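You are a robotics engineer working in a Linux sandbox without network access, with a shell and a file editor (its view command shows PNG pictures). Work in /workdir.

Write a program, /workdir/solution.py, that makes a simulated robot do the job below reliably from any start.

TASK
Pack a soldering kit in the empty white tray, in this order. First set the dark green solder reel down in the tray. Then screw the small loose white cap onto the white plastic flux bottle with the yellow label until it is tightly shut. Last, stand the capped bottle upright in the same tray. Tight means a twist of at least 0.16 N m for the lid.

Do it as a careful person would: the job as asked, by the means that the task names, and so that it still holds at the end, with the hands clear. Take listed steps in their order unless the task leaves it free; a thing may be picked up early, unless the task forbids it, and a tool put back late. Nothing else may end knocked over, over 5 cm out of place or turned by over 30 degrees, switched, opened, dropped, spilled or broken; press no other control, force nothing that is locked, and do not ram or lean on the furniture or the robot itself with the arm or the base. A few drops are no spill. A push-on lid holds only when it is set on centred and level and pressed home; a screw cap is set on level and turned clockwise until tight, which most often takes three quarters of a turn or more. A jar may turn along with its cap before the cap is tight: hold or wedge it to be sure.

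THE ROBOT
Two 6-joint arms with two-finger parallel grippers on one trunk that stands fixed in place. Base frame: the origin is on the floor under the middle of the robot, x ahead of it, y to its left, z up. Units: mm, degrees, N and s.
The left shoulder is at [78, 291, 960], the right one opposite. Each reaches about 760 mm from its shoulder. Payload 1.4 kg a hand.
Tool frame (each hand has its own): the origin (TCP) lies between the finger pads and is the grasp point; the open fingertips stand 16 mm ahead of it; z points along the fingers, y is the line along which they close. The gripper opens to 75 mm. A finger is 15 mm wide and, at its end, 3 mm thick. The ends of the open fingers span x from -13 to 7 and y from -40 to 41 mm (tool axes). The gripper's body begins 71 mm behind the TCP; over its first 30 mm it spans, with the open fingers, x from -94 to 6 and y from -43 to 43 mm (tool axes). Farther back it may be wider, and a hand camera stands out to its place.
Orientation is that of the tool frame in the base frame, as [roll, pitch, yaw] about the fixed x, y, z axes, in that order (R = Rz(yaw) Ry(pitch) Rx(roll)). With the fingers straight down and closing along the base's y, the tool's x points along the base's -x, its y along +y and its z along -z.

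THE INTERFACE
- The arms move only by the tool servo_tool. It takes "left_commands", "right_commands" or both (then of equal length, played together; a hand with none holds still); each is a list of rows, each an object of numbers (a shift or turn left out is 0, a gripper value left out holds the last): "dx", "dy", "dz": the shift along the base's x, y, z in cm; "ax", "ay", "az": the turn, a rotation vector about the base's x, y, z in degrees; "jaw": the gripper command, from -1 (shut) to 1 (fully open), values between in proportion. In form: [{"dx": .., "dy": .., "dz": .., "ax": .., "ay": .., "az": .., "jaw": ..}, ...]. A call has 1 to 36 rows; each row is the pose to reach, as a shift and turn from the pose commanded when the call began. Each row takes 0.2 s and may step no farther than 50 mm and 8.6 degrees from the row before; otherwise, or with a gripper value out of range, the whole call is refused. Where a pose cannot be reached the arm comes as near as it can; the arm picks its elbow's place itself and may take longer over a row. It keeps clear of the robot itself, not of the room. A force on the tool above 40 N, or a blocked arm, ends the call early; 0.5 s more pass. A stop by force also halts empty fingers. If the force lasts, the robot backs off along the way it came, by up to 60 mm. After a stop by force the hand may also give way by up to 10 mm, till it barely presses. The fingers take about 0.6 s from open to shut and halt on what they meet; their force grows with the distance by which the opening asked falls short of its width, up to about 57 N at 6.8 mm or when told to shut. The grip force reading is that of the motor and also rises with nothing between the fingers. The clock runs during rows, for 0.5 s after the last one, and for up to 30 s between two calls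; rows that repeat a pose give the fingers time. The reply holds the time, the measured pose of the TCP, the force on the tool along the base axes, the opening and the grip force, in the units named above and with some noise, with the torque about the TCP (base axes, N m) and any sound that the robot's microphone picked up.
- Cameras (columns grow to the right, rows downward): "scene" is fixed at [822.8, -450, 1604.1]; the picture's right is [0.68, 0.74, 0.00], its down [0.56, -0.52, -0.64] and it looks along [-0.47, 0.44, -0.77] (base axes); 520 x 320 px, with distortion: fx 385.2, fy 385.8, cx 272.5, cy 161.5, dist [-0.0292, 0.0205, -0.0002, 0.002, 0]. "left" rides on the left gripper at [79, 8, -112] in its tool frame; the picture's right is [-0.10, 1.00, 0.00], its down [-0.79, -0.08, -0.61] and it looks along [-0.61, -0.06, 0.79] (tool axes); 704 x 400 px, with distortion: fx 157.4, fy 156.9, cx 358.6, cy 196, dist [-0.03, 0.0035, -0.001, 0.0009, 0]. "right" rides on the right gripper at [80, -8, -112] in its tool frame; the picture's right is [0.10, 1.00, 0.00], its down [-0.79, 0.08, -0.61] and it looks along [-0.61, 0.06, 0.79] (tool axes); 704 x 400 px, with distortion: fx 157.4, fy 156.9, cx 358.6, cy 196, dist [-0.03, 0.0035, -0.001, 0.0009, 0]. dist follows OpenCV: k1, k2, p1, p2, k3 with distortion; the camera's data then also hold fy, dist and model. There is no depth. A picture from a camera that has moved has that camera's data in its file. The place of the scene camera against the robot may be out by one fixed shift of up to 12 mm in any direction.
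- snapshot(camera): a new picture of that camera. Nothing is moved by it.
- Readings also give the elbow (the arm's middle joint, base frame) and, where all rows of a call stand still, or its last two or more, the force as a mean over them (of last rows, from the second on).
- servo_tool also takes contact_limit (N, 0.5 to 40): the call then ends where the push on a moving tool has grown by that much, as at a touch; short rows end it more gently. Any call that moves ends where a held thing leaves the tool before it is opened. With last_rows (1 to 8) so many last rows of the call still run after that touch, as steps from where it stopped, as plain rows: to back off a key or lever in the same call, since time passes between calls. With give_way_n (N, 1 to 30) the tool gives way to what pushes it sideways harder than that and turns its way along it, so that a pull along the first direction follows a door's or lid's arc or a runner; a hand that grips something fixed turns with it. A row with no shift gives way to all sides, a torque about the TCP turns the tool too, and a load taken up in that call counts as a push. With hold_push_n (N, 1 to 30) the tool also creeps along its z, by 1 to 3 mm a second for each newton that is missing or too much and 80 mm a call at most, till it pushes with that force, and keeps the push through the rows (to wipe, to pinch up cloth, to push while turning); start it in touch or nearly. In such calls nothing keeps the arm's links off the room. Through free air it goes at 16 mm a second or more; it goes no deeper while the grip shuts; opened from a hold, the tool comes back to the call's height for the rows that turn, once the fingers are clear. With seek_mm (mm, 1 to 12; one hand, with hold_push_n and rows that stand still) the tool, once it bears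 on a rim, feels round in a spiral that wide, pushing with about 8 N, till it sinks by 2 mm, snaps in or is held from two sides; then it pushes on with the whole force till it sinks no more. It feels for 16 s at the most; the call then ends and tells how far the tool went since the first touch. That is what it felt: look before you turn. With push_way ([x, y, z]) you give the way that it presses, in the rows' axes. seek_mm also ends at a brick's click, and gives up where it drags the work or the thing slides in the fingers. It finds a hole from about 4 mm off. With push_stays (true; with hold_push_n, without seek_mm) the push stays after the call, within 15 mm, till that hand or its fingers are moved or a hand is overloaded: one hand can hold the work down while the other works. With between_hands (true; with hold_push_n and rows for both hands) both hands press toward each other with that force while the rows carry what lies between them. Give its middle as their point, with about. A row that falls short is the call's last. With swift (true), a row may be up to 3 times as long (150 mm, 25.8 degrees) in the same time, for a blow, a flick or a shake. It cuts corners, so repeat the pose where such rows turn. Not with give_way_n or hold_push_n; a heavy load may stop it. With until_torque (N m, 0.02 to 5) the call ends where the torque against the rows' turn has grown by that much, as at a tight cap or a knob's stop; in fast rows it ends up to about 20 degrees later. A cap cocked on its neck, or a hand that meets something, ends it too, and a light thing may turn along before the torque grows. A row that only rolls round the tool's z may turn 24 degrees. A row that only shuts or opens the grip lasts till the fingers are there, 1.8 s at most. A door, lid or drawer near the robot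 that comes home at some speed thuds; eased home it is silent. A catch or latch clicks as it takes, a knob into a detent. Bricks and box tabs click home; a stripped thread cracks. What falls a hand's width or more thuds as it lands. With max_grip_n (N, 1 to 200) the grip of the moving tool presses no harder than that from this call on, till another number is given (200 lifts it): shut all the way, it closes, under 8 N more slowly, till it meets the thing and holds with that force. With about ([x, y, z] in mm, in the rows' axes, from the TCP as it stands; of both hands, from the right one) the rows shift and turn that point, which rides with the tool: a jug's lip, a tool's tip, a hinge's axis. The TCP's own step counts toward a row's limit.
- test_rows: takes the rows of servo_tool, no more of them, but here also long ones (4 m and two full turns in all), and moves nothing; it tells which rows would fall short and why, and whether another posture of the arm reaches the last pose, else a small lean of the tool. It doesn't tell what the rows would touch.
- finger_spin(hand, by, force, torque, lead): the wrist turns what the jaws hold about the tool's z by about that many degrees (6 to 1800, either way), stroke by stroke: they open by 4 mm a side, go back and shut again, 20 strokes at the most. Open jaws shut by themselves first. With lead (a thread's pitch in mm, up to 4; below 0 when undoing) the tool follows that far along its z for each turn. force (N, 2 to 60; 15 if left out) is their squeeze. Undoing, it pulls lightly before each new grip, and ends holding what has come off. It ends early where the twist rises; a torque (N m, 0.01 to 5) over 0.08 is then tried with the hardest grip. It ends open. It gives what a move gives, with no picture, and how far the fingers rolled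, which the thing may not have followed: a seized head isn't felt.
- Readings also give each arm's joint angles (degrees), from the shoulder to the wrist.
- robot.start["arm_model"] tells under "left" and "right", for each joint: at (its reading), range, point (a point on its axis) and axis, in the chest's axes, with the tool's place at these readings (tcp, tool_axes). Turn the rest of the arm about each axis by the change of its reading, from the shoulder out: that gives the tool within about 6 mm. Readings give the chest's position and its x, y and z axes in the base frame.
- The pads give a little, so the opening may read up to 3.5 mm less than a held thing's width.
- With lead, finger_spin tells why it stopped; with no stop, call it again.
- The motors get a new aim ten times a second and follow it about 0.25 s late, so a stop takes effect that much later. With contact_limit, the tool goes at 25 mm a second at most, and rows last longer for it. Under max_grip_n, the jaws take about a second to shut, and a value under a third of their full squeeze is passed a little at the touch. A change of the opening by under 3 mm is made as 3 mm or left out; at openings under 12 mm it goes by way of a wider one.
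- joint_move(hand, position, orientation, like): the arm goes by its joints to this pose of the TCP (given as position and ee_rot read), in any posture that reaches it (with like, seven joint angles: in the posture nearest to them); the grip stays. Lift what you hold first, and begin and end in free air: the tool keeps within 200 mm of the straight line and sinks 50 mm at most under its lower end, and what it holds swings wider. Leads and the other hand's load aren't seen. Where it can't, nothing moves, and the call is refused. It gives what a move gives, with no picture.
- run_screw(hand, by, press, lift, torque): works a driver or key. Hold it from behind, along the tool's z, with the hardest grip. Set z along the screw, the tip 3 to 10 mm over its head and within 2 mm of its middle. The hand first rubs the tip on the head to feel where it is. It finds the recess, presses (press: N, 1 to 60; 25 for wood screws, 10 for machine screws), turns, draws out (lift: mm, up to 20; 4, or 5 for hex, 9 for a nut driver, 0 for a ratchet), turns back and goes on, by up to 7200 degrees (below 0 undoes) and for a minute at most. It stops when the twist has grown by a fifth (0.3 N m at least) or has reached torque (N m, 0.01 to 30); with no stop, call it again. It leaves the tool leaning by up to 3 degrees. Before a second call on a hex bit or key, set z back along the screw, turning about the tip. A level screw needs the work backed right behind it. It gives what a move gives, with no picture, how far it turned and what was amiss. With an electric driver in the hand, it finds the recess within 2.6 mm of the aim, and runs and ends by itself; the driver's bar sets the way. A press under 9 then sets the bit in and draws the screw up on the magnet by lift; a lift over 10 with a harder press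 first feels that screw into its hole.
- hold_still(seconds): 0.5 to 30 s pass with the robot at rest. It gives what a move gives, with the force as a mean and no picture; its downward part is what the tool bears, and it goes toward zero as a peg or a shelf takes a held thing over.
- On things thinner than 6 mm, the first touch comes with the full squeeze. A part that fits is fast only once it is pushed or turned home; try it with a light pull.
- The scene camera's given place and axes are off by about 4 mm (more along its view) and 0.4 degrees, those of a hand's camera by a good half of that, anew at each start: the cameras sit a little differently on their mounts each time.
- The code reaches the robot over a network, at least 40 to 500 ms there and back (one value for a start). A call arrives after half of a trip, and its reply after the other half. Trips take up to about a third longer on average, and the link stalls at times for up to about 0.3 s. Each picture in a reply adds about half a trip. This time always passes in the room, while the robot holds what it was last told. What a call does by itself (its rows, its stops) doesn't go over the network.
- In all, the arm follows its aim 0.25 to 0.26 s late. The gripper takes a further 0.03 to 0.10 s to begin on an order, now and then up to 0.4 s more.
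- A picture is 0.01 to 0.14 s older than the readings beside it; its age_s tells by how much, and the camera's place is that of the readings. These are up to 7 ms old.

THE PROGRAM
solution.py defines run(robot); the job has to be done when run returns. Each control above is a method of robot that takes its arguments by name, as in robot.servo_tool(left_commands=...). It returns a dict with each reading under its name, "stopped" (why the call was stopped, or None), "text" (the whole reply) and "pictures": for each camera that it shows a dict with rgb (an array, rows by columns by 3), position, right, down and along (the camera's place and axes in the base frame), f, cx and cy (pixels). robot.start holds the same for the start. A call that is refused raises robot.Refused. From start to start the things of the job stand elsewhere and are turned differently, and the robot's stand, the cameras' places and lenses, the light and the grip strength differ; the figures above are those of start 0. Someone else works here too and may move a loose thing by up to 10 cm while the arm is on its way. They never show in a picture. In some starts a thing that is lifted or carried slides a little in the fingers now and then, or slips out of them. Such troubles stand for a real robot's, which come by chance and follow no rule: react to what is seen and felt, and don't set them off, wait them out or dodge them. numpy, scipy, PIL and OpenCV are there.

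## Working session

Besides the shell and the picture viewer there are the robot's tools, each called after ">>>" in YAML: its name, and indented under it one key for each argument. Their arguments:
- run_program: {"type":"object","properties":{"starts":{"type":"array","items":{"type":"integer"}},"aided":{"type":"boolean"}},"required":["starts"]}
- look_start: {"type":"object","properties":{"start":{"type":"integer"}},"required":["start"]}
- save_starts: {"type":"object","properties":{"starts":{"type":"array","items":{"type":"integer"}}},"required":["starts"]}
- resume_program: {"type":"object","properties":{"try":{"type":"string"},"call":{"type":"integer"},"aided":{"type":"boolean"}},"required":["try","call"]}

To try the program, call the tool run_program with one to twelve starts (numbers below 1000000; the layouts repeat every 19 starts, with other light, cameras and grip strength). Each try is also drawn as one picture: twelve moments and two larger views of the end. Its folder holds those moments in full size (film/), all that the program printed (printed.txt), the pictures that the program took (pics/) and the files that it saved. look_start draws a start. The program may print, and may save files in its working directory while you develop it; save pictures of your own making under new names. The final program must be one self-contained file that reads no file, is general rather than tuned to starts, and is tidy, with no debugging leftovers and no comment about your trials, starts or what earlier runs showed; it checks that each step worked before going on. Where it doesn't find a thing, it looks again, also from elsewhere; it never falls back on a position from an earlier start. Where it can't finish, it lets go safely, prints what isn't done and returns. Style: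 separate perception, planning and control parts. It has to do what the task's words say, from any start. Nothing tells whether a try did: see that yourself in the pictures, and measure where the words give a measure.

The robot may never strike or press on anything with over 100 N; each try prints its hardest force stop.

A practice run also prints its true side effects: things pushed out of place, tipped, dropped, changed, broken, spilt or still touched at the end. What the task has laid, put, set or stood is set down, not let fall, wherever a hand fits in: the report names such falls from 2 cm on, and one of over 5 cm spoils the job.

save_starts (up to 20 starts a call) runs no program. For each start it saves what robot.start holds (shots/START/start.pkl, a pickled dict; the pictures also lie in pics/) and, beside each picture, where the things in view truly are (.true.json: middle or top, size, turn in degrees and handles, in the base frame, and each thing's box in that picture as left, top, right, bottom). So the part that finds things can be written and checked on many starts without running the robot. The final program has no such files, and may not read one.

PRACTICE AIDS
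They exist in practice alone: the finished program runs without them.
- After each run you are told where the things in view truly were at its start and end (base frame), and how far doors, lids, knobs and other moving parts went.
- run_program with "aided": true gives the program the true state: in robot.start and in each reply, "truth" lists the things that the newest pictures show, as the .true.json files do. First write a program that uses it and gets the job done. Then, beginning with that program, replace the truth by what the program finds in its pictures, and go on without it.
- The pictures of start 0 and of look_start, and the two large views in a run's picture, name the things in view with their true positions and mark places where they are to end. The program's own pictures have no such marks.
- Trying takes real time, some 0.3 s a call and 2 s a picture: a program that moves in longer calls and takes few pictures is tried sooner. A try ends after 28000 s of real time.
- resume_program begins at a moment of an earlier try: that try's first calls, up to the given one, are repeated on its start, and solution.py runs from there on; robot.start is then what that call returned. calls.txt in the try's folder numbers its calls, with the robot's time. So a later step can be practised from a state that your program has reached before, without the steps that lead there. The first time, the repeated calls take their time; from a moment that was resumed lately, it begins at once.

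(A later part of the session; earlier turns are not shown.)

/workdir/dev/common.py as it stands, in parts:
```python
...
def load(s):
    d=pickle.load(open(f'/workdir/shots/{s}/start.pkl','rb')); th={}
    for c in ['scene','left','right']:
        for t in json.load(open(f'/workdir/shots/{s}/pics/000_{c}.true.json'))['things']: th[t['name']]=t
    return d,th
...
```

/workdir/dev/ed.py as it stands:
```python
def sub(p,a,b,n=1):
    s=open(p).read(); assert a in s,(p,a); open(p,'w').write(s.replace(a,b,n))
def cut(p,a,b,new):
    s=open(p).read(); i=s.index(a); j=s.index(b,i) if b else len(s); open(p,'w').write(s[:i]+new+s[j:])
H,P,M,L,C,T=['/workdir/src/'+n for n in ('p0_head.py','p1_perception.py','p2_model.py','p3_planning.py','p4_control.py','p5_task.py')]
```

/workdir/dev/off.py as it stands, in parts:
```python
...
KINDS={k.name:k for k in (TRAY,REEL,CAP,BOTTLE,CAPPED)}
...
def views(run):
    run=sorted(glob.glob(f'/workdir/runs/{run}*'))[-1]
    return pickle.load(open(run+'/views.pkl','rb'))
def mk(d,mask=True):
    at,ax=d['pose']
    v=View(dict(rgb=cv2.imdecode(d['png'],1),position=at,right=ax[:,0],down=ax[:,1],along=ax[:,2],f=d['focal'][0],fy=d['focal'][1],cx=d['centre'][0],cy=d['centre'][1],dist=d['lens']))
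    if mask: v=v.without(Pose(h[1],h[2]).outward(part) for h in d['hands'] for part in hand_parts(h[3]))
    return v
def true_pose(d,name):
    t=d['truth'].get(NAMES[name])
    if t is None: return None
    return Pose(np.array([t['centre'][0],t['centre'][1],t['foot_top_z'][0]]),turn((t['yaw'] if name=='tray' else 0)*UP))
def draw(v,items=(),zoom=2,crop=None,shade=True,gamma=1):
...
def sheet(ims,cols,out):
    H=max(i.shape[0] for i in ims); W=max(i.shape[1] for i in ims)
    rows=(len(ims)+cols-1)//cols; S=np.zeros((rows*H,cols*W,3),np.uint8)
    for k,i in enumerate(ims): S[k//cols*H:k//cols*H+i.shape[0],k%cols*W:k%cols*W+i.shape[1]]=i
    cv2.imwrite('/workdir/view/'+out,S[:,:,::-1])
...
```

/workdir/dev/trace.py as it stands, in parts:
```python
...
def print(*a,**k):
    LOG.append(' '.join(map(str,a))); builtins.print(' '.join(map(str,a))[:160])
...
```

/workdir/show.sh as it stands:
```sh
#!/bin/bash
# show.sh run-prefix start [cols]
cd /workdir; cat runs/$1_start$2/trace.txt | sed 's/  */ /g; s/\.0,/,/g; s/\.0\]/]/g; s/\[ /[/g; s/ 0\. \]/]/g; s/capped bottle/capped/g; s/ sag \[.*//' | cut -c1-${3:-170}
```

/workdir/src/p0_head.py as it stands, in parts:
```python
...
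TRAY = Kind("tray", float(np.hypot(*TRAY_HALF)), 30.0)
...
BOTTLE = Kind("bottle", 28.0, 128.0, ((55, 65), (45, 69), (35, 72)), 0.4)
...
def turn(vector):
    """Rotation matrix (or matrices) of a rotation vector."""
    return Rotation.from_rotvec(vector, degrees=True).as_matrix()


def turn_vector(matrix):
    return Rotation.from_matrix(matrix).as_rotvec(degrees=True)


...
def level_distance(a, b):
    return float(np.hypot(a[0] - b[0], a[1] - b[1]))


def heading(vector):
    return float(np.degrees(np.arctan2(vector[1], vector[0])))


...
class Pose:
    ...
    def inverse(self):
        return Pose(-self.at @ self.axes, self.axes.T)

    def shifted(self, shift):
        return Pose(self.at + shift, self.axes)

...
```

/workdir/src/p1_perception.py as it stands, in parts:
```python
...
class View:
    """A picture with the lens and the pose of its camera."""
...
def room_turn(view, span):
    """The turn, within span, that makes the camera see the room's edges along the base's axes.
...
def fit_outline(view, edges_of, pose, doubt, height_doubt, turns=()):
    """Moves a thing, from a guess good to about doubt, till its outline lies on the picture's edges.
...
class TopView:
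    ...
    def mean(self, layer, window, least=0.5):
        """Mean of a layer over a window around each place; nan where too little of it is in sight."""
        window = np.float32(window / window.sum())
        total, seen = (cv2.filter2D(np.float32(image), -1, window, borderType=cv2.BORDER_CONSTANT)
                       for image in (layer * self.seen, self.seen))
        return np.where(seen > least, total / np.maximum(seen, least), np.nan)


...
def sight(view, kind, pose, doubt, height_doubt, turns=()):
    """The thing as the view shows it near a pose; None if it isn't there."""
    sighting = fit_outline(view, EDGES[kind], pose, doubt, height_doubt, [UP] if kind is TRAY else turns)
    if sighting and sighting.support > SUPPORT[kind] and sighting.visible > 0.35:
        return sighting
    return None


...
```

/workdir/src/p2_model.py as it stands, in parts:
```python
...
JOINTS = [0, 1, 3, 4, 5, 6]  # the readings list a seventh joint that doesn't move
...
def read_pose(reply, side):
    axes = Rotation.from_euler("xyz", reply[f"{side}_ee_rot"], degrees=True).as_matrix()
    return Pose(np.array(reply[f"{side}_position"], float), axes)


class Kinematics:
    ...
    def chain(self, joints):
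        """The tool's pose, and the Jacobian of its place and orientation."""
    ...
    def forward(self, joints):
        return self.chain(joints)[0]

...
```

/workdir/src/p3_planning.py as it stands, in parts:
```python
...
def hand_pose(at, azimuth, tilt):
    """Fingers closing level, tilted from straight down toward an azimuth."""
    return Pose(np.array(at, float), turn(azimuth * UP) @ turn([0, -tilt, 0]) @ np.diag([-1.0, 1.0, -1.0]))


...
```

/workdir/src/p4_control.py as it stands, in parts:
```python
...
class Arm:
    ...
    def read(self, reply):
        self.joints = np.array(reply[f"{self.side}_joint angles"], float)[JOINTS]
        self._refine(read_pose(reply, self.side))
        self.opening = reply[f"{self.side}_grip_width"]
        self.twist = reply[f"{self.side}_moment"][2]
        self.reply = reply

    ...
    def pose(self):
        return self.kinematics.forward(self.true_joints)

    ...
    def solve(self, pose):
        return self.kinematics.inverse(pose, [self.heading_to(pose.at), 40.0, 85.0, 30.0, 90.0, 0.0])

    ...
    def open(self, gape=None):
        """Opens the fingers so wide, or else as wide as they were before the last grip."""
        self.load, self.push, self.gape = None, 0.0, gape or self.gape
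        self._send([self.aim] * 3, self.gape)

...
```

```bash
cd /workdir; ./show.sh 024 2 150 | sed -n '36,120p'
```

```text
 59.8 recover [29]
 66.5 look 15 scene tray[7.4 -3.9] bottle[7.1 -5.9] reel[4.2 -7.6] cap[5.6 -5.8] 
 66.5 travel right [270. -380. 1000.] [34]
 71.3 look 16 scene tray[6.8 -3.5] bottle[6.8 -5.1] reel[3.7 -6.5] cap[5.3 -5.] 
 71.3 pack reel [36]
 71.3 transfer reel [36]
 71.3 take reel [36]
 73.8 travel right [566.7 -351.5 824. ] [37]
 78.4 look 17 right reel[1.1 -1.3] 
 81.4 look 18 right reel[1.3 -2.] 
 84.3 look 19 right reel[1.2 -3.4] 
 87.5 close_on reel [44]
 89.3 width 61.6
 89.3 leave right [45]
 90.8 # call 46 in hand [4.3 3.1 2.8] tilt 0 believed [1.7 0. 3.2] z 750.0 w 61.6
 92.4 look 20 right reel[1.7 -4.4 1.8] | load [17.4 -0.6 18.2] tilt 44.9
 95.8 look 21 right reel[3. -3.5 -0.1] | load [17. -0.7 19.5] tilt 44.9
 102.3 # call 51 in hand [4.4 0.4 2.1] tilt 0 believed [1.4 -0.7 4. ] z 794.0 w 61.6
 102.3 look 22 right reel[3.3 0.2 1.5] tray[3.2 -1.4] bottle[5. 2.9] cap[2.7 5.4] | load [17.1 -0.6 18.4] tilt 44.9
 104.7 look 23 right reel[3.8 -0.1 1.1] tray[4.1 -1.5] | load [17. -0.9 19.1] tilt 44.9
 104.7 set_down right [464.3 -72.8 754. ] 29.324103261918957 [54]
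 114.3 look 24 right tray[3. -2.3] bottle[5.4 2.1] reel[4.7 -1.] cap[3.7 4.3] 
 114.3 cap_bottle [60]
 114.3 make_capping_room bottle [60]
 114.3 transfer bottle [60]
 114.3 take bottle [60]
 114.3 travel right [270. -380. 1000.] [60]
 121.7 travel left [496.4 202.1 908. ] [62]
 127.3 look 25 left reel[-19.1 -7.1] 
While trying to screw the cap tightly onto the bottle: the bottle is no longer where it was.
 127.3 recover [64]
 134.1 look 26 scene tray[-9.8 -3.9] bottle[6.7 -5.3] reel[0.7 -6.9] cap[4.6 -5.1] 
 134.1 travel left [270. 380. 1000.] [69]
 139.9 look 27 scene tray[-10.6 -4.5] bottle[7.3 -5.5] reel[3.5 -6.] cap[5.5 -5.3] 
 139.9 cap_bottle [71]
 139.9 make_capping_room bottle [71]
 139.9 transfer bottle [71]
 139.9 take bottle [71]
 142.2 travel left [498.3 194.5 908. ] [72]
 147.8 look 28 left tray[-38.7 6.8] reel[-18.9 -3.7] 
While trying to screw the cap tightly onto the bottle: the bottle is no longer where it was.
 147.8 recover [74]
 154.6 look 29 scene tray[7.9 -4.3] bottle[7.4 -6.3] reel[3.5 -7.] cap[5.6 -6.2] 
 154.6 travel left [270. 380. 1000.] [79]
 161.0 look 30 scene tray[6.7 -3.7] bottle[7.4 -5.4] reel[3.9 -5.8] cap[5.4 -5.2] 
 161.0 cap_bottle [81]
 161.0 make_capping_room bottle [81]
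 161.0 transfer bottle [81]
 161.0 take bottle [81]
 163.5 travel left [498.4 194.6 908. ] [82]
 169.1 look 31 left tray[38.9 -31.1] reel[-18.5 -6.3 -4. ] 
While trying to screw the cap tightly onto the bottle: the bottle is no longer where it was.
 169.1 recover [84]
 176.3 look 32 scene tray[22.4 -38.2] bottle[6.7 -4.7] reel[0.5 -6.3] cap[4.9 -4.5] 
 176.3 travel left [270. 380. 1000.] [89]
 182.1 look 33 scene tray[19.9 -33.9] bottle[6.4 -6.3] reel[3. -7. 0.] cap[4.7 -6.1] 
 182.1 cap_bottle [91]
 182.1 make_capping_room bottle [91]
 182.1 transfer bottle [91]
 182.1 take bottle [91]
 184.5 travel left [497.4 193.7 908. ] [92]
 190.1 look 34 left tray[28.2 -36.4] reel[-18. -7.9 -4. ] 
While trying to screw the cap tightly onto the bottle: the bottle is no longer where it was.
 190.1 recover [94]
 196.7 look 35 scene tray[7.1 -2.8] bottle[6.7 -4.9] reel[1.1 -6.4] cap[5. -4.7] 
 196.7 travel left [270. 380. 1000.] [99]
 203.1 look 36 scene tray[-9.1 -3.5] bottle[6.9 -5.2] reel[3.2 -5.8] cap[5.1 -5.] 
 203.1 cap_bottle [101]
 203.1 make_capping_room bottle [101]
While trying to screw the cap tightly onto the bottle: there is no place to cap the bottle.
 203.1 recover [101]
 210.3 look 37 scene tray[-10.5 -4.2] bottle[7.2 -5.2] reel[4. -5.5] cap[5.4 -5.] 
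 210.3 look 38 scene tray[-11.2 -4.6] bottle[6.6 -5.5] reel[3.5 -5.8] cap[4.9 -5.3] 
Not done: screw the cap tightly onto the bottle; stand the capped in the tray; check the packed kit.
 210.3 edge 428.0 offsets [-0.3 -0.4 1.9 2.1 -0.7 1.5 -0.9 0.3 0.2] [-0.7 -0.2 0.3 -0.7 -1.3 0.7 -2.7 -0.2 0.9] cpu 26
```

```bash
cd /workdir; python3 - <<'E'
exec(open('dev/off.py').read())
V=views('024_start2'); ims=[]
for i in (25,31):
    d=V[i]; v=mk(d); ims.append(draw(v,[(BOTTLE,true_pose(d,'bottle'),(255,0,0)),(TRAY,true_pose(d,'tray'),(0,255,0))],zoom=1.6))
    for dz in (3,):
        s=fit_outline(v,bottle_edges,true_pose(d,'bottle'),8,3); print(i,s and (s.pose.at-true_pose(d,'bottle').at,s.support,s.visible),d['doubt'])
d=V[32]; v=mk(d); ims.append(draw(v,[(TRAY,true_pose(d,'tray'),(0,255,0))],zoom=2))
sheet(ims,1,'a.png')
E
```

```text
25 (array([-7.6 , -5.43, -7.97]), 0.3227848101265823, 0.6196078431372549) [4.17 2.57 1.63 0.19 0.16 0.17]
31 (array([-20.53,  -2.01,  -0.62]), 0.9253731343283582, 0.5095057034220533) [4.06 2.32 1.36 0.15 0.16 0.16]
```

View /workdir/view/a.png

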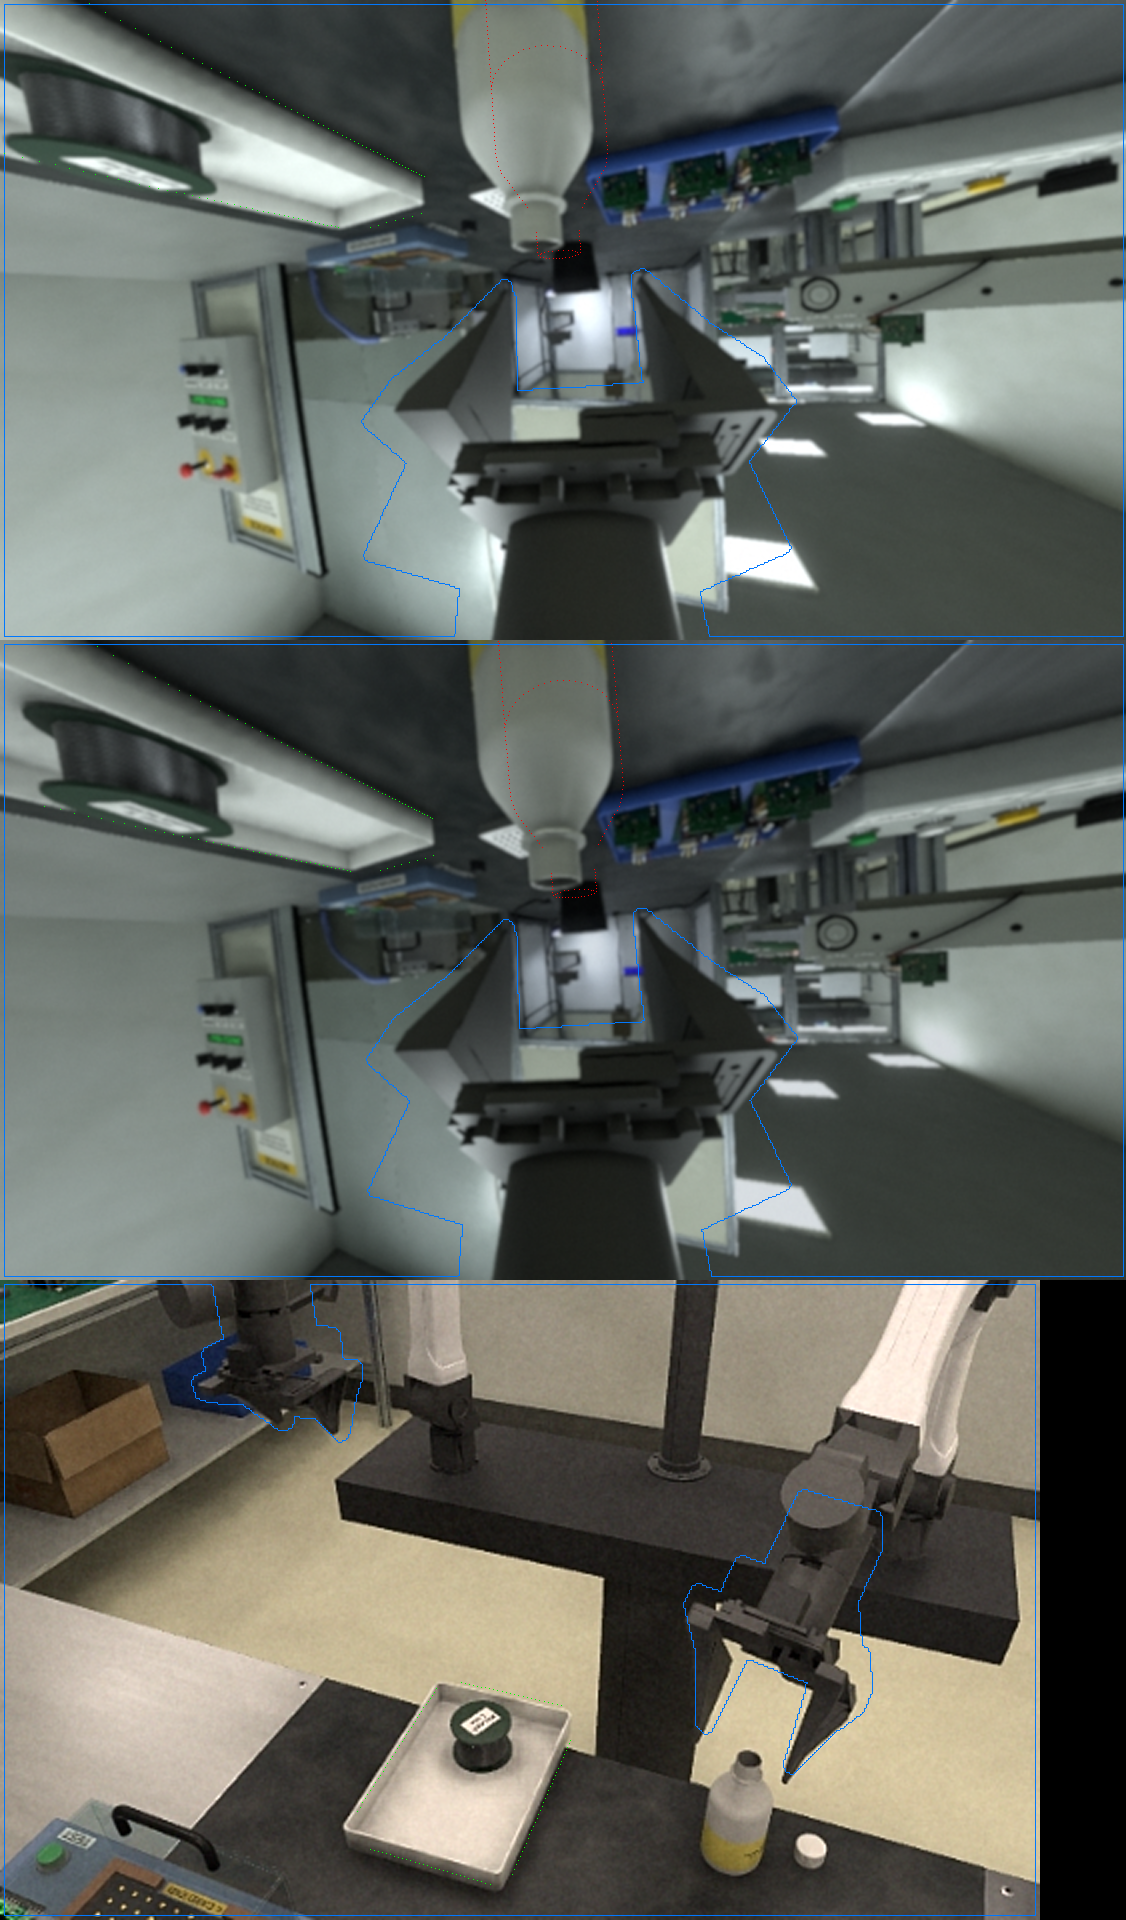

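```bash
cd /workdir; ls runs/024_start2/pics | head -8; cat runs/024_start2/pics/002_left.json | head -c 900; echo; python3 - <<'E'
exec(open('dev/off.py').read())
V=views('024_start2'); print([(d['n'],d['cam']) for d in V][:20])
E
```

```text
000_left.json
000_left.png
000_right.json
000_right.png
000_scene.json
000_scene.png
002_left.json
002_left.png
{"position": [274.5, 217.7, 1024.4], "right": [0.1913, 0.9798, 0.0584], "down": [0.2321, -0.1029, 0.9672], "along": [0.9537, -0.1715, -0.2472], "f": 157.4, "cx": 358.6, "cy": 196.0, "fy": 156.9, "dist": [-0.03, 0.0035, -0.001, 0.0009, 0], "model": "radial", "age_s": 0.046}
[(0, 'scene'), (0, 'scene'), (0, 'left'), (0, 'right'), (2, 'left'), (4, 'left'), (6, 'left'), (8, 'right'), (10, 'right'), (12, 'right'), (15, 'right'), (18, 'right'), (20, 'right'), (23, 'right'), (28, 'right'), (34, 'scene'), (36, 'scene'), (39, 'right'), (41, 'right'), (43, 'right')]
```

```bash
cd /workdir; cat > dev/batch.py <<'E'
"""batch fit of the true arm offsets, from recorded views and true places"""
exec(open('/workdir/dev/off.py').read())
import json
from scipy.optimize import least_squares
def rawpic(run,d):
    f=f"{run}/pics/{d['n']:03d}_{d['cam']}"
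    j=json.load(open(f+'.json')); j['rgb']=cv2.imdecode(d['png'],1); return j
def collect(run):
    n=int(run.split('start')[-1]); st=pickle.load(open(f'/workdir/shots/{n}/start.pkl','rb'))
    V=pickle.load(open(run+'/views.pkl','rb')); out={}
    for side in ('left','right'):
        K=Kinematics(st,side); mount=read_pose(st,side).inverse()*View(st['pictures'][side]).pose; obs=[]
        for d in V:
            if d['cam']!=side: continue
            tool=View(rawpic(run,d)).pose*mount.inverse()
            j=K.inverse(tool,[heading(tool.at-K.base),40,85,30,90,0])
            if j is None: continue
            v=mk(d); held=[h[4][0] for h in d['hands'] if h[4]]; L=[]
            for name in d['kinds']:
                if name in held or name=='tray' or (held and name in('cap','bottle','capped bottle') and 'capped bottle' in held): continue
                t=true_pose(d,name)
                if t is None or name not in d['places']: continue
                g=Pose(d['places'][name][0])
                if level_distance(g.at,t.at)>30: continue
                s=sight(v,KINDS[name],g,8,3)
                if s and s.support>0.75 and s.visible>0.5: L.append((t.at,s.pose.at-v.pose.at,s.spread))
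            r=room_turn(v,1.0)
            if r: obs.append((j,v.pose.axes,L))
        out[side]=(K,mount,obs)
    return out
def fit(K,mount,obs,prior):
    def res(x,parts=False):
        A,B=[],[]
        for j,ax,L in obs:
            c=K.forward(j+x[:6])*mount.shifted(x[6:9]); A.append(turn_vector(ax@c.axes.T)/0.3)
            for t,rel,S in L:
                N=2*S+np.eye(3)*(1+(0.004*np.linalg.norm(rel))**2); B.append(np.linalg.solve(np.linalg.cholesky(N),t-c.at-rel))
        if parts: return np.array(A)*0.3,np.array(B)
        return np.r_[np.ravel(A),np.ravel(B),x/prior]
    x=least_squares(res,np.zeros(9),loss='soft_l1').x; A,B=res(x,True)
    return x,A.std(0),np.sqrt((B**2).mean(0)),len(obs),len(B)
if __name__=='__main__':
    X=[]
    for run in sorted(glob.glob('/workdir/runs/01[67]*')+glob.glob('/workdir/runs/024*')):
        for side,(K,m,obs) in collect(run).items():
            x,a,b,n,k=fit(K,m,obs,np.r_[[3]*6,[3]*3]); X.append(x); print(run[-10:],side[0],x,'rot',a,'pos(sig)',b,n,k)
    print(np.sqrt((np.array(X)**2).mean(0)))
E
python3 dev/batch.py
```

```text
Traceback (most recent call last):
  File "/workdir/dev/batch.py", line 45, in <module>
    for side,(K,m,obs) in collect(run).items():
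                          ~~~~~~~^^^^^
  File "/workdir/dev/batch.py", line 15, in collect
    tool=View(rawpic(run,d)).pose*mount.inverse()
              ~~~~~~^^^^^^^
  File "/workdir/dev/batch.py", line 7, in rawpic
    j=json.load(open(f+'.json')); j['rgb']=cv2.imdecode(d['png'],1); return j
                ~~~~^^^^^^^^^^^
FileNotFoundError: [Errno 2] No such file or directory: '/workdir/runs/016_start0/pics/004_left.json'
```

```bash
cd /workdir; ls runs/016_start0/pics/*.json | xargs -n1 basename | tr '\n' ' ' | cut -c1-400; echo;  ls runs/024_start2/pics/*.json | xargs -n1 basename | tr '\n' ' ' | cut -c1-400
```

```text
000_left.json 000_right.json 000_scene.json 002_left.json 005_left.json 007_left.json 010_right.json 012_right.json 015_right.json 019_right.json 023_right.json 030_right.json 039_right.json 043_right.json 047_right.json 050_right.json 057_right.json 063_left.json 066_left.json 068_left.json 071_left.json 076_left.json 082_left.json 095_left.json 112_left.json 122_left.json 137_right.json 144_righ

000_left.json 000_right.json 000_scene.json 002_left.json 005_left.json 008_left.json 011_right.json 013_right.json 016_right.json 020_right.json 025_right.json 027_right.json 031_right.json 037_right.json 045_scene.json 047_scene.json 051_right.json 053_right.json 056_right.json 062_right.json 064_right.json 068_right.json 070_right.json 077_right.json 083_left.json 089_scene.json 091_scene.json 
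```

```bash
cd /workdir; python3 - <<'E'
exec(open('/workdir/dev/ed.py').read())
cut('/workdir/dev/batch.py','def rawpic','def collect','''def rawpic(run,d):
    j=json.load(open(d['file'])); j['rgb']=cv2.imdecode(d['png'],1); return j
def load_views(run):
    V=pickle.load(open(run+'/views.pkl','rb')); F=[f for f in sorted(glob.glob(run+'/pics/*.json'),key=lambda f:int(f.split('/')[-1].split('_')[0])) if '/000_' not in f and 'true' not in f]
    k=0
    for d in V:
        if d['n']==0: d['file']=f"{run}/pics/000_{d['cam']}.json"
        else: d['file']=F[k]; k+=1; assert d['cam'] in d['file']
    return V
''')
sub('/workdir/dev/batch.py',"V=pickle.load(open(run+'/views.pkl','rb')); out={}","V=load_views(run); out={}")
E
python3 dev/batch.py
```

```text
016_start0 l [ 0.04 -0.15 -0.06  0.32  0.51  0.48 -2.88  0.35 -0.  ] rot [0.13 0.26 0.13] pos(sig) [0.58 0.52 0.51] 21 22
016_start0 r [-0.39 -1.27  2.18 -2.48  0.05  0.37 -0.24  2.01 -4.25] rot [0.21 0.43 0.18] pos(sig) [1.04 0.35 0.5 ] 14 7
017_start1 l [-0.45  0.57 -0.94  1.67 -0.66 -0.84  0.17  1.79 -0.98] rot [0.2  0.23 0.18] pos(sig) [0.95 0.54 0.96] 18 21
017_start1 r [ 0.68  0.28  0.08  0.34  1.7   2.97 -1.91  2.64 -1.04] rot [0.28 0.27 0.17] pos(sig) [0.5  0.84 0.59] 15 13
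017_start2 l [-0.27  1.64  0.53  1.29 -0.67  1.29 -8.34  4.54  0.34] rot [0.56 0.76 0.11] pos(sig) [0.8  0.53 0.47] 5 4
017_start2 r [-0.62 -0.28  0.52 -0.93 -1.32  0.93 -1.59  0.55 -0.51] rot [0.22 0.23 0.21] pos(sig) [0.5  0.83 1.07] 15 8
017_start3 l [ 0.66 -2.04  2.81 -2.76  1.21  1.28 -2.14  0.39  0.51] rot [0.2  0.23 0.16] pos(sig) [0.59 0.68 0.94] 25 26
017_start3 r [-0.11 -0.77  1.41 -2.15  0.67 -1.14  0.26  5.78 -1.41] rot [0.16 0.26 0.24] pos(sig) [0.71 0.53 0.7 ] 18 19
017_start4 l [ 0.4   0.71 -0.14  1.66  2.3   0.08 -2.67 -0.98  0.66] rot [0.18 0.21 0.08] pos(sig) [0.52 0.81 0.58] 7 11
017_start4 r [-0.88 -0.9   1.67 -2.75 -2.53 -2.26 -0.81  2.41  1.75] rot [0.33 0.25 0.09] pos(sig) [0.69 1.25 0.78] 11 7
017_start5 l [ 0.48 -0.89  1.16 -0.79  1.87  3.54  0.5   0.48 -1.97] rot [0.25 0.26 0.14] pos(sig) [0.38 0.65 0.41] 16 20
017_start5 r [-0.71 -0.73  1.12 -1.17 -2.11 -2.39  2.11  1.25 -1.59] rot [0.18 0.29 0.15] pos(sig) [0.62 0.85 0.36] 11 10
017_start6 l [-0.39 -0.35  0.63 -0.44  0.18  5.54 -1.2  -0.58  0.6 ] rot [0.31 0.24 0.21] pos(sig) [0.57 0.51 0.72] 18 21
017_start6 r [ 0.35  2.02 -2.38  4.12  1.28 -0.66 -2.19 -0.99  3.45] rot [0.09 0.27 0.16] pos(sig) [0.55 0.74 1.1 ] 15 10
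024_start1 l [-0.42  0.9  -0.98  1.54 -0.66 -0.97  0.31  2.03 -2.79] rot [0.25 0.32 0.16] pos(sig) [0.72 0.71 1.07] 22 14
024_start1 r [ 0.36  0.11  0.18  0.44  1.52  2.71 -2.19  3.02 -0.89] rot [0.26 0.23 0.14] pos(sig) [0.53 0.71 0.51] 14 12
024_start2 l [-0.28  1.7   0.49  1.39 -0.71  1.43 -8.56  5.06  0.38] rot [0.17 0.33 0.21] pos(sig) [0.83 0.49 0.46] 8 4
024_start2 r [-0.78 -0.74  1.42 -1.33 -1.47  0.78 -3.84  2.05  1.68] rot [0.2  0.25 0.19] pos(sig) [0.48 0.48 0.62] 17 7
024_start3 l [ 0.61 -1.71  2.67 -2.78  1.22  1.13 -1.6  -0.4  -0.94] rot [0.26 0.29 0.14] pos(sig) [0.9  0.81 1.13] 29 31
024_start3 r [-0.25 -0.69  1.21 -2.05  0.61 -1.26  0.56  7.22 -1.06] rot [0.24 0.25 0.2 ] pos(sig) [0.67 0.44 0.57] 15 18
024_start4 l [ 0.63  2.34 -2.8   2.99  2.48  0.33 -0.4   1.83 -0.64] rot [0.21 0.24 0.17] pos(sig) [0.93 1.29 1.84] 25 27
024_start4 r [-1.07 -1.02  1.95 -2.8  -2.73 -2.51 -2.58  3.02  2.45] rot [0.49 0.24 0.12] pos(sig) [0.82 1.3  0.62] 14 7
[0.55 1.18 1.52 2.   1.5  2.02 3.09 2.91 1.72]
```

```bash
cd /workdir; cat > dev/batch2.py <<'E'
exec(open('/workdir/dev/batch.py').read().replace("__name__=='__main__'","False"))
import os
runs=sorted(glob.glob('/workdir/runs/01[67]*')+glob.glob('/workdir/runs/024*'))
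if not os.path.exists('/tmp/obs.pkl'):
    D={}
    for run in runs:
        for side,(K,m,obs) in collect(run).items(): D.setdefault((int(run.split('start')[-1]),side),[]).extend(obs)
    pickle.dump(D,open('/tmp/obs.pkl','wb'))
D=pickle.load(open('/tmp/obs.pkl','rb'))
def grav(K,j):
    t,J=K.chain(j)
    return J[2]*57.3/1000
def fit2(K,mount,obs,prior):
    G=[grav(K,j) for j,_,_ in obs]; Ls=[[np.linalg.inv(np.linalg.cholesky(2*S+np.eye(3)*(1+(0.004*np.linalg.norm(rel))**2))) for t,rel,S in L] for _,_,L in obs]
    act=np.nonzero(prior)[0]
    def res(y,parts=False):
        x=np.zeros(len(prior)); x[act]=y
        A,B=[],[]
        for (j,ax,L),g,Li in zip(obs,G,Ls):
            tool=K.forward(j+x[:6]-np.r_[0,x[15:18],0,0]*g*3+x[18:24]*np.sin(np.radians(j))+x[24:30]*np.cos(np.radians(j)))*Pose(np.zeros(3),turn(x[12:15]))
            c=(tool*mount.shifted(x[6:9])).shifted(x[9:12]); A.append(turn_vector(ax@c.axes.T)/0.25)
            for (t,rel,S),li in zip(L,Li): B.append(li@(t-c.at-rel))
        if parts: return x,np.array(A),np.array(B)
        return np.r_[np.ravel(A),np.ravel(B),y/prior[act]]
    r=least_squares(res,np.zeros(len(act)),loss='soft_l1'); x,A,B=res(r.x,True)
    ev=r.cost+0.5*np.linalg.slogdet(r.jac.T@r.jac)[1]+np.log(prior[act]).sum()
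    return x,ev
Z3=[0]*3; Z6=[0]*6
models={'now':[2]*6+[1.5]*3+Z3+Z3+Z3+Z6+Z6,
'small':[.6,.8,.8,2,2,2]+[1.5]*3+Z3+Z3+Z3+Z6+Z6,
'small+base':[.6,.8,.8,2,2,2]+[1.5]*3+[3]*3+Z3+Z3+Z6+Z6,
'small+mount3':[.6,.8,.8,2,2,2]+[3]*3+Z3+Z3+Z3+Z6+Z6,
'small+toolrot':[.6,.6,.6,1,1,1]+[1.5]*3+Z3+[2]*3+Z3+Z6+Z6,
'small+flex':[.6,.8,.8,2,2,2]+[1.5]*3+Z3+Z3+[1]*3+Z6+Z6,
'small+ecc':[.6,.8,.8,2,2,2]+[1.5]*3+Z3+Z3+Z3+[.4]*12,
}
if len(sys.argv)>1: models=eval(sys.argv[1])
for name,prior in models.items():
    X=[];E=[]
    for (n,side),obs in D.items():
        st=pickle.load(open(f'/workdir/shots/{n}/start.pkl','rb')); K=Kinematics(st,side); mount=read_pose(st,side).inverse()*View(st['pictures'][side]).pose
        x,ev=fit2(K,mount,obs,np.array(prior,float)); X.append(x); E.append(ev)
        if len(models)==1: print(n,side[0],x[np.nonzero(prior)[0]])
    X=np.array(X)[:,np.nonzero(prior)[0]]; print(name,round(sum(E)),np.round(E).astype(int),'\n  rms',np.sqrt((X**2).mean(0)),'\n  mean',X.mean(0))
E
timeout 560 python3 dev/batch2.py
```

```text
now 916 [ 45  42  93  66  50  59 128  74 117  73  43  34  53  39] 
  rms [0.51 1.18 1.52 2.04 1.46 2.23 2.59 2.56 1.49] 
  mean [-0.1  -0.08  0.46 -0.16  0.16  0.64 -1.33  1.58 -0.15]
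small 894 [ 42  41  91  64  48  57 128  72 117  73  41  32  50  39] 
  rms [0.49 1.12 1.41 2.   1.45 2.22 2.51 2.56 1.57] 
  mean [-0.1  -0.05  0.39 -0.12  0.17  0.64 -1.16  1.58 -0.18]
small+base 790 [44 39 79 63 44 58 99 67 74 68 42 31 49 34] 
  rms [0.44 0.36 0.53 1.76 1.43 2.25 1.54 1.09 1.24 6.27 1.89 1.5 ] 
  mean [-0.1  -0.11  0.37 -0.04  0.16  0.64 -0.9   0.65 -0.03  0.25  0.4  -0.24]
small+mount3 902 [ 43  41  92  64  45  58 130  72 118  73  42  33  51  39] 
  rms [0.51 1.06 1.39 2.   1.45 2.22 3.16 2.85 2.08] 
  mean [-0.11 -0.05  0.44 -0.18  0.16  0.63 -1.42  1.82 -0.2 ]
small+toolrot 924 [ 45  44  97  66  50  56 131  73 121  75  38  34  49  46] 
  rms [0.46 1.08 1.25 1.83 1.47 0.75 2.86 2.21 1.56 0.28 0.31 1.58] 
  mean [-0.05  0.01  0.25  0.15  0.05  0.2  -1.58  0.45 -0.15  0.14 -0.23 -0.8 ]
small+flex 837 [ 39  36  79  64  44  55 108  70 109  71  42  32  51  38] 
  rms [0.51 1.29 1.73 2.08 1.45 2.23 2.52 2.65 1.84 0.6  0.8  0.72] 
  mean [-0.11 -0.48  0.04 -0.17  0.16  0.64 -1.16  1.68  0.3   0.34  0.39  0.32]
small+ecc 837 [ 43  35  87  64  47  53  99  69 106  71  42  31  52  39] 
  rms [0.37 0.95 1.33 1.95 1.4  2.16 2.31 2.79 1.62 0.21 0.29 0.28 0.34 0.06 0.11 0.22 0.28 0.39 0.34 0.28 0.14] 
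  mean [-0.05 -0.11  0.25 -0.19  0.14  0.62 -0.99  1.71  0.09 -0.06  0.06  0.15 -0.23  0.    0.02 -0.06 -0.01  0.12  0.3  -0.02 -0.01]
```

```bash
cd /workdir; timeout 560 python3 dev/batch2.py "{'a':[.5,.5,.5,2,2,2]+[1.5]*3+[6,3,2]+Z3+[.7]*3+Z6+Z6}"; timeout 400 python3 dev/batch2.py "{'b':[.5,.5,.5,2,2,2]+[1.5]*3+[6,3,2]+Z3+Z3+Z6+Z6,'c':[.5,.5,.5,2,2,2]+[1.5]*3+[6,3,2]+Z3+Z3+[.3]*12,'d':[.5,.5,.5,2,2,2]+[1.5]*3+[6,3,2]+Z3+[.7]*3+[.3]*12}"
```

```text
0 l [ 0.05 -0.64 -0.25  0.27  0.5   0.52 -2.84  0.51  0.   -0.36 -0.03  0.01  0.48  0.15  0.35]
0 r [-0.48 -0.6  -0.07 -1.93 -0.01  0.29 -1.5   0.46 -1.76 -9.71 -1.91  2.38  0.46  0.29  0.46]
1 l [-0.3  -0.77  0.01  1.13 -0.64 -0.79  0.85  1.3  -0.51  4.99  0.14  0.62  0.52  0.57  0.23]
1 r [ 0.44 -0.02  0.31  0.15  1.57  2.77 -0.4   1.47 -0.55  2.46  2.38  0.83 -0.12  0.12  0.83]
2 l [-0.06 -0.13  0.38  2.16 -0.59  1.56 -2.39  1.14  1.49 10.32  2.35 -0.92  0.77  0.35 -0.17]
2 r [-0.64 -0.11  0.08 -1.02 -1.37  0.91 -1.86  1.32  0.55 -1.96 -0.78  0.04 -0.02  0.08  0.97]
3 l [ 0.34 -0.82  0.54 -2.2   1.12  0.95 -1.57 -0.47 -0.27 -7.39 -0.3   1.57  0.29  0.14  0.56]
3 r [-0.26 -0.25  0.17 -1.98  0.59 -1.27 -1.78  1.23  0.12 -7.02  5.06  0.21  0.24  0.15  0.42]
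4 l [ 0.38 -0.16 -0.07  2.37  2.37  0.1   0.17 -0.06  3.37  7.19 -2.97 -1.41  0.21  0.01  0.57]
4 r [-0.99 -0.25 -0.04 -2.17 -2.64 -2.41 -2.52  2.71  3.   -7.06 -0.03 -0.61  0.17  0.11  0.58]
5 l [ 0.35 -0.66  0.17 -0.55  1.87  3.41  0.76  0.07 -1.15 -2.43  0.33  1.25  0.23  0.4  -0.03]
5 r [-0.56 -0.11  0.02 -1.15 -2.04 -2.25 -0.03  0.04  0.22 -6.01  0.58  0.03  0.01  0.16  1.03]
6 l [-0.14 -0.35  0.25 -0.29  0.21  5.79 -0.42 -0.45  0.78  1.41  2.1  -0.8  -0.09  0.5   0.05]
6 r [ 0.31  0.1  -0.13  3.19  1.24 -0.7   0.64 -0.66 -0.05 12.42  1.44 -0.52  0.35  0.04  0.52]
a 739 [40 34 71 62 41 55 83 65 71 65 43 30 50 32] 
  rms [0.45 0.45 0.23 1.73 1.43 2.25 1.55 1.11 1.43 6.76 2.02 1.03 0.35 0.28 0.57] 
  mean [-0.11 -0.34  0.1  -0.14  0.16  0.64 -0.92  0.61  0.37 -0.22  0.6   0.19  0.25  0.22  0.45]
b 779 [43 38 78 63 43 57 98 66 73 67 42 30 49 33] 
  rms [0.42 0.26 0.37 1.72 1.43 2.24 1.45 1.03 1.48 7.13 1.96 1.05] 
  mean [-0.1  -0.07  0.26  0.03  0.16  0.64 -0.8   0.57  0.01  0.07  0.38 -0.33]
c 744 [43 32 74 62 41 53 82 63 72 66 43 29 50 33] 
  rms [0.34 0.25 0.32 1.67 1.4  2.21 1.34 1.06 1.52 7.08 2.11 1.03 0.13 0.13 0.17 0.27 0.03 0.07 0.14 0.08 0.22 0.31 0.17 0.09] 
  mean [-0.06 -0.13  0.21 -0.03  0.14  0.63 -0.66  0.57  0.16  0.25  0.63 -0.43 -0.09  0.02  0.11 -0.24  0.    0.01 -0.05 -0.04  0.14  0.27 -0.01 -0.  ]
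d 752 [43 33 73 63 41 54 83 65 72 66 44 30 51 34] 
  rms [0.35 0.29 0.18 1.67 1.4  2.21 1.41 1.08 1.4  6.69 2.13 0.96 0.29 0.29 0.47 0.13 0.1  0.11 0.15 0.03 0.08 0.14 0.1  0.2  0.14 0.17 0.09] 
  mean [-0.05 -0.19  0.09 -0.14  0.15  0.63 -0.77  0.59  0.31  0.1   0.68 -0.02  0.1   0.25  0.36 -0.08  0.04  0.08 -0.1  -0.    0.01 -0.05 -0.06  0.16  0.11 -0.01 -0.  ]
```

```bash
cd /workdir; cat > dev/batch3.py <<'E'
import sys; sys.argv=['x','{}']
exec(open('/workdir/dev/batch2.py').read())
prior=np.array([.5,.5,.5,2,2,2]+[1.5]*3+[6,3,2]+Z3+[.7]*3+Z6+Z6,float); R=[]
for (n,side),obs in D.items():
    st=pickle.load(open(f'/workdir/shots/{n}/start.pkl','rb')); K=Kinematics(st,side); mount=read_pose(st,side).inverse()*View(st['pictures'][side]).pose
    x,ev=fit2(K,mount,obs,prior); j0=np.array(st[side+'_joint angles'])[JOINTS]
    def err(j): return K.forward(j+x[:6]-np.r_[0,x[15:18],0,0]*grav(K,j)*3).at+x[9:12]-K.forward(j).at
    sg=1 if side=='left' else -1
    P=[K.inverse(hand_pose([xx,sg*yy,z],0,0),j0) for xx,yy,z in ((300,290,1000),(450,200,800),(450,0,800))]
    print(n,side[0],'start',err(j0),*[err(j) for j in P],'home',K.home)
    R.append(np.r_[x[:6],x[9:12]])
R=np.array(R); print(np.linalg.lstsq(R[:,[0,3,4,5]],R[:,6:],rcond=None)[0].T)
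print(K.chain(j0)[1][:3])
E
python3 dev/batch3.py
```

```text
0 l start [-0.37  0.97  1.72] [-0.86  0.85  1.95] [0.16 0.61 1.19] [-0.17  0.73  0.14] home [28.06 10.8  85.1  84.   89.53 27.89]
0 r start [-4.25 -7.33  1.88] [-1.9  -3.49  1.72] [-1.1  -3.24  1.14] [-0.85 -0.66  0.31] home [-29.27   5.68  96.89  77.19  90.55 -29.1 ]
1 l start [0.15 4.52 1.85] [-1.31  0.34  1.85] [-0.79  2.31  1.71] [0.59 4.64 0.59] home [41.33 11.94 81.12 86.68 90.02 41.1 ]
1 r start [ 1.83  1.41 -0.64] [ 0.83  1.72 -0.2 ] [0.81 2.6  0.41] [1.76 3.04 0.32] home [27.74  9.74 91.91 78.26 89.55 27.57]
2 l start [-0.38  5.05 -3.19] [-0.91  0.07 -2.47] [-4.25  3.16 -5.64] [-2.04  8.21 -8.96] home [27.25  8.61 93.11 77.86 89.49 27.09]
2 r start [ 2.04 -0.96 -1.13] [ 2.26  1.32 -0.71] [2.6  0.39 0.  ] [2.93 1.4  0.69] home [-27.39   6.11  88.25  85.36  90.61 -27.24]
3 l start [-0.98 -3.23  0.33] [-0.66  0.53  0.11] [-0.23 -1.83  1.03] [-0.65 -5.32  0.78] home [31.03 15.45 84.71 79.67 90.29 30.87]
3 r start [-2.08 -2.08 -1.36] [ 0.54  1.51 -1.82] [ 0.63  2.16 -2.28] [ 1.29  4.95 -2.94] home [-29.59   5.39  91.18  83.21  90.62 -29.38]
4 l start [ 1.55  6.06 -0.36] [-1.92  2.61  0.93] [-1.07  3.22 -0.1 ] [ 1.1   5.63 -1.55] home [30.81 14.98 85.23 79.38 90.32 30.62]
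4 r start [ 0.17  4.98 -0.49] [ 2.18  1.79 -1.55] [ 2.25  0.81 -1.3 ] [ 1.52  2.8  -0.7 ] home [28.99 11.85 89.36 78.85 90.06 28.78]
5 l start [0.17 0.39 0.63] [-1.9   1.66  1.21] [-0.7   0.39  1.88] [ 0.21 -1.09  1.29] home [40.99 11.33 81.26 87.26 89.53 40.73]
5 r start [-2.9   4.   -0.07] [-1.22  2.56 -0.82] [-1.43  1.91 -0.14] [-2.21  2.78  0.61] home [25.08  5.45 96.8  77.65 89.72 25.18]
6 l start [ 1.13 -0.65 -1.25] [ 0.44 -1.13 -1.5 ] [ 1.38 -0.69  0.23] [ 2.95 -1.1   0.74] home [28.02 10.16 91.32 78.44 89.46 27.72]
6 r start [0.62 4.99 1.46] [ 0.16 -1.91  1.41] [-0.71 -3.68 -0.88] [ 1.1  -8.19 -3.04] home [-29.63   4.86  97.96  76.98  90.62 -29.51]
[[ 0.65  3.89 -0.72  0.48]
 [-0.41 -0.04 -0.01  0.22]
 [ 0.06 -0.42  0.28 -0.01]]
[[ 2.57  0.4  -3.59 -3.64 -1.43  0.  ]
 [ 3.7  -0.23  2.04  2.07 -2.52  0.77]
 [-0.   -4.13 -3.74  0.66  0.41 -0.01]]
```

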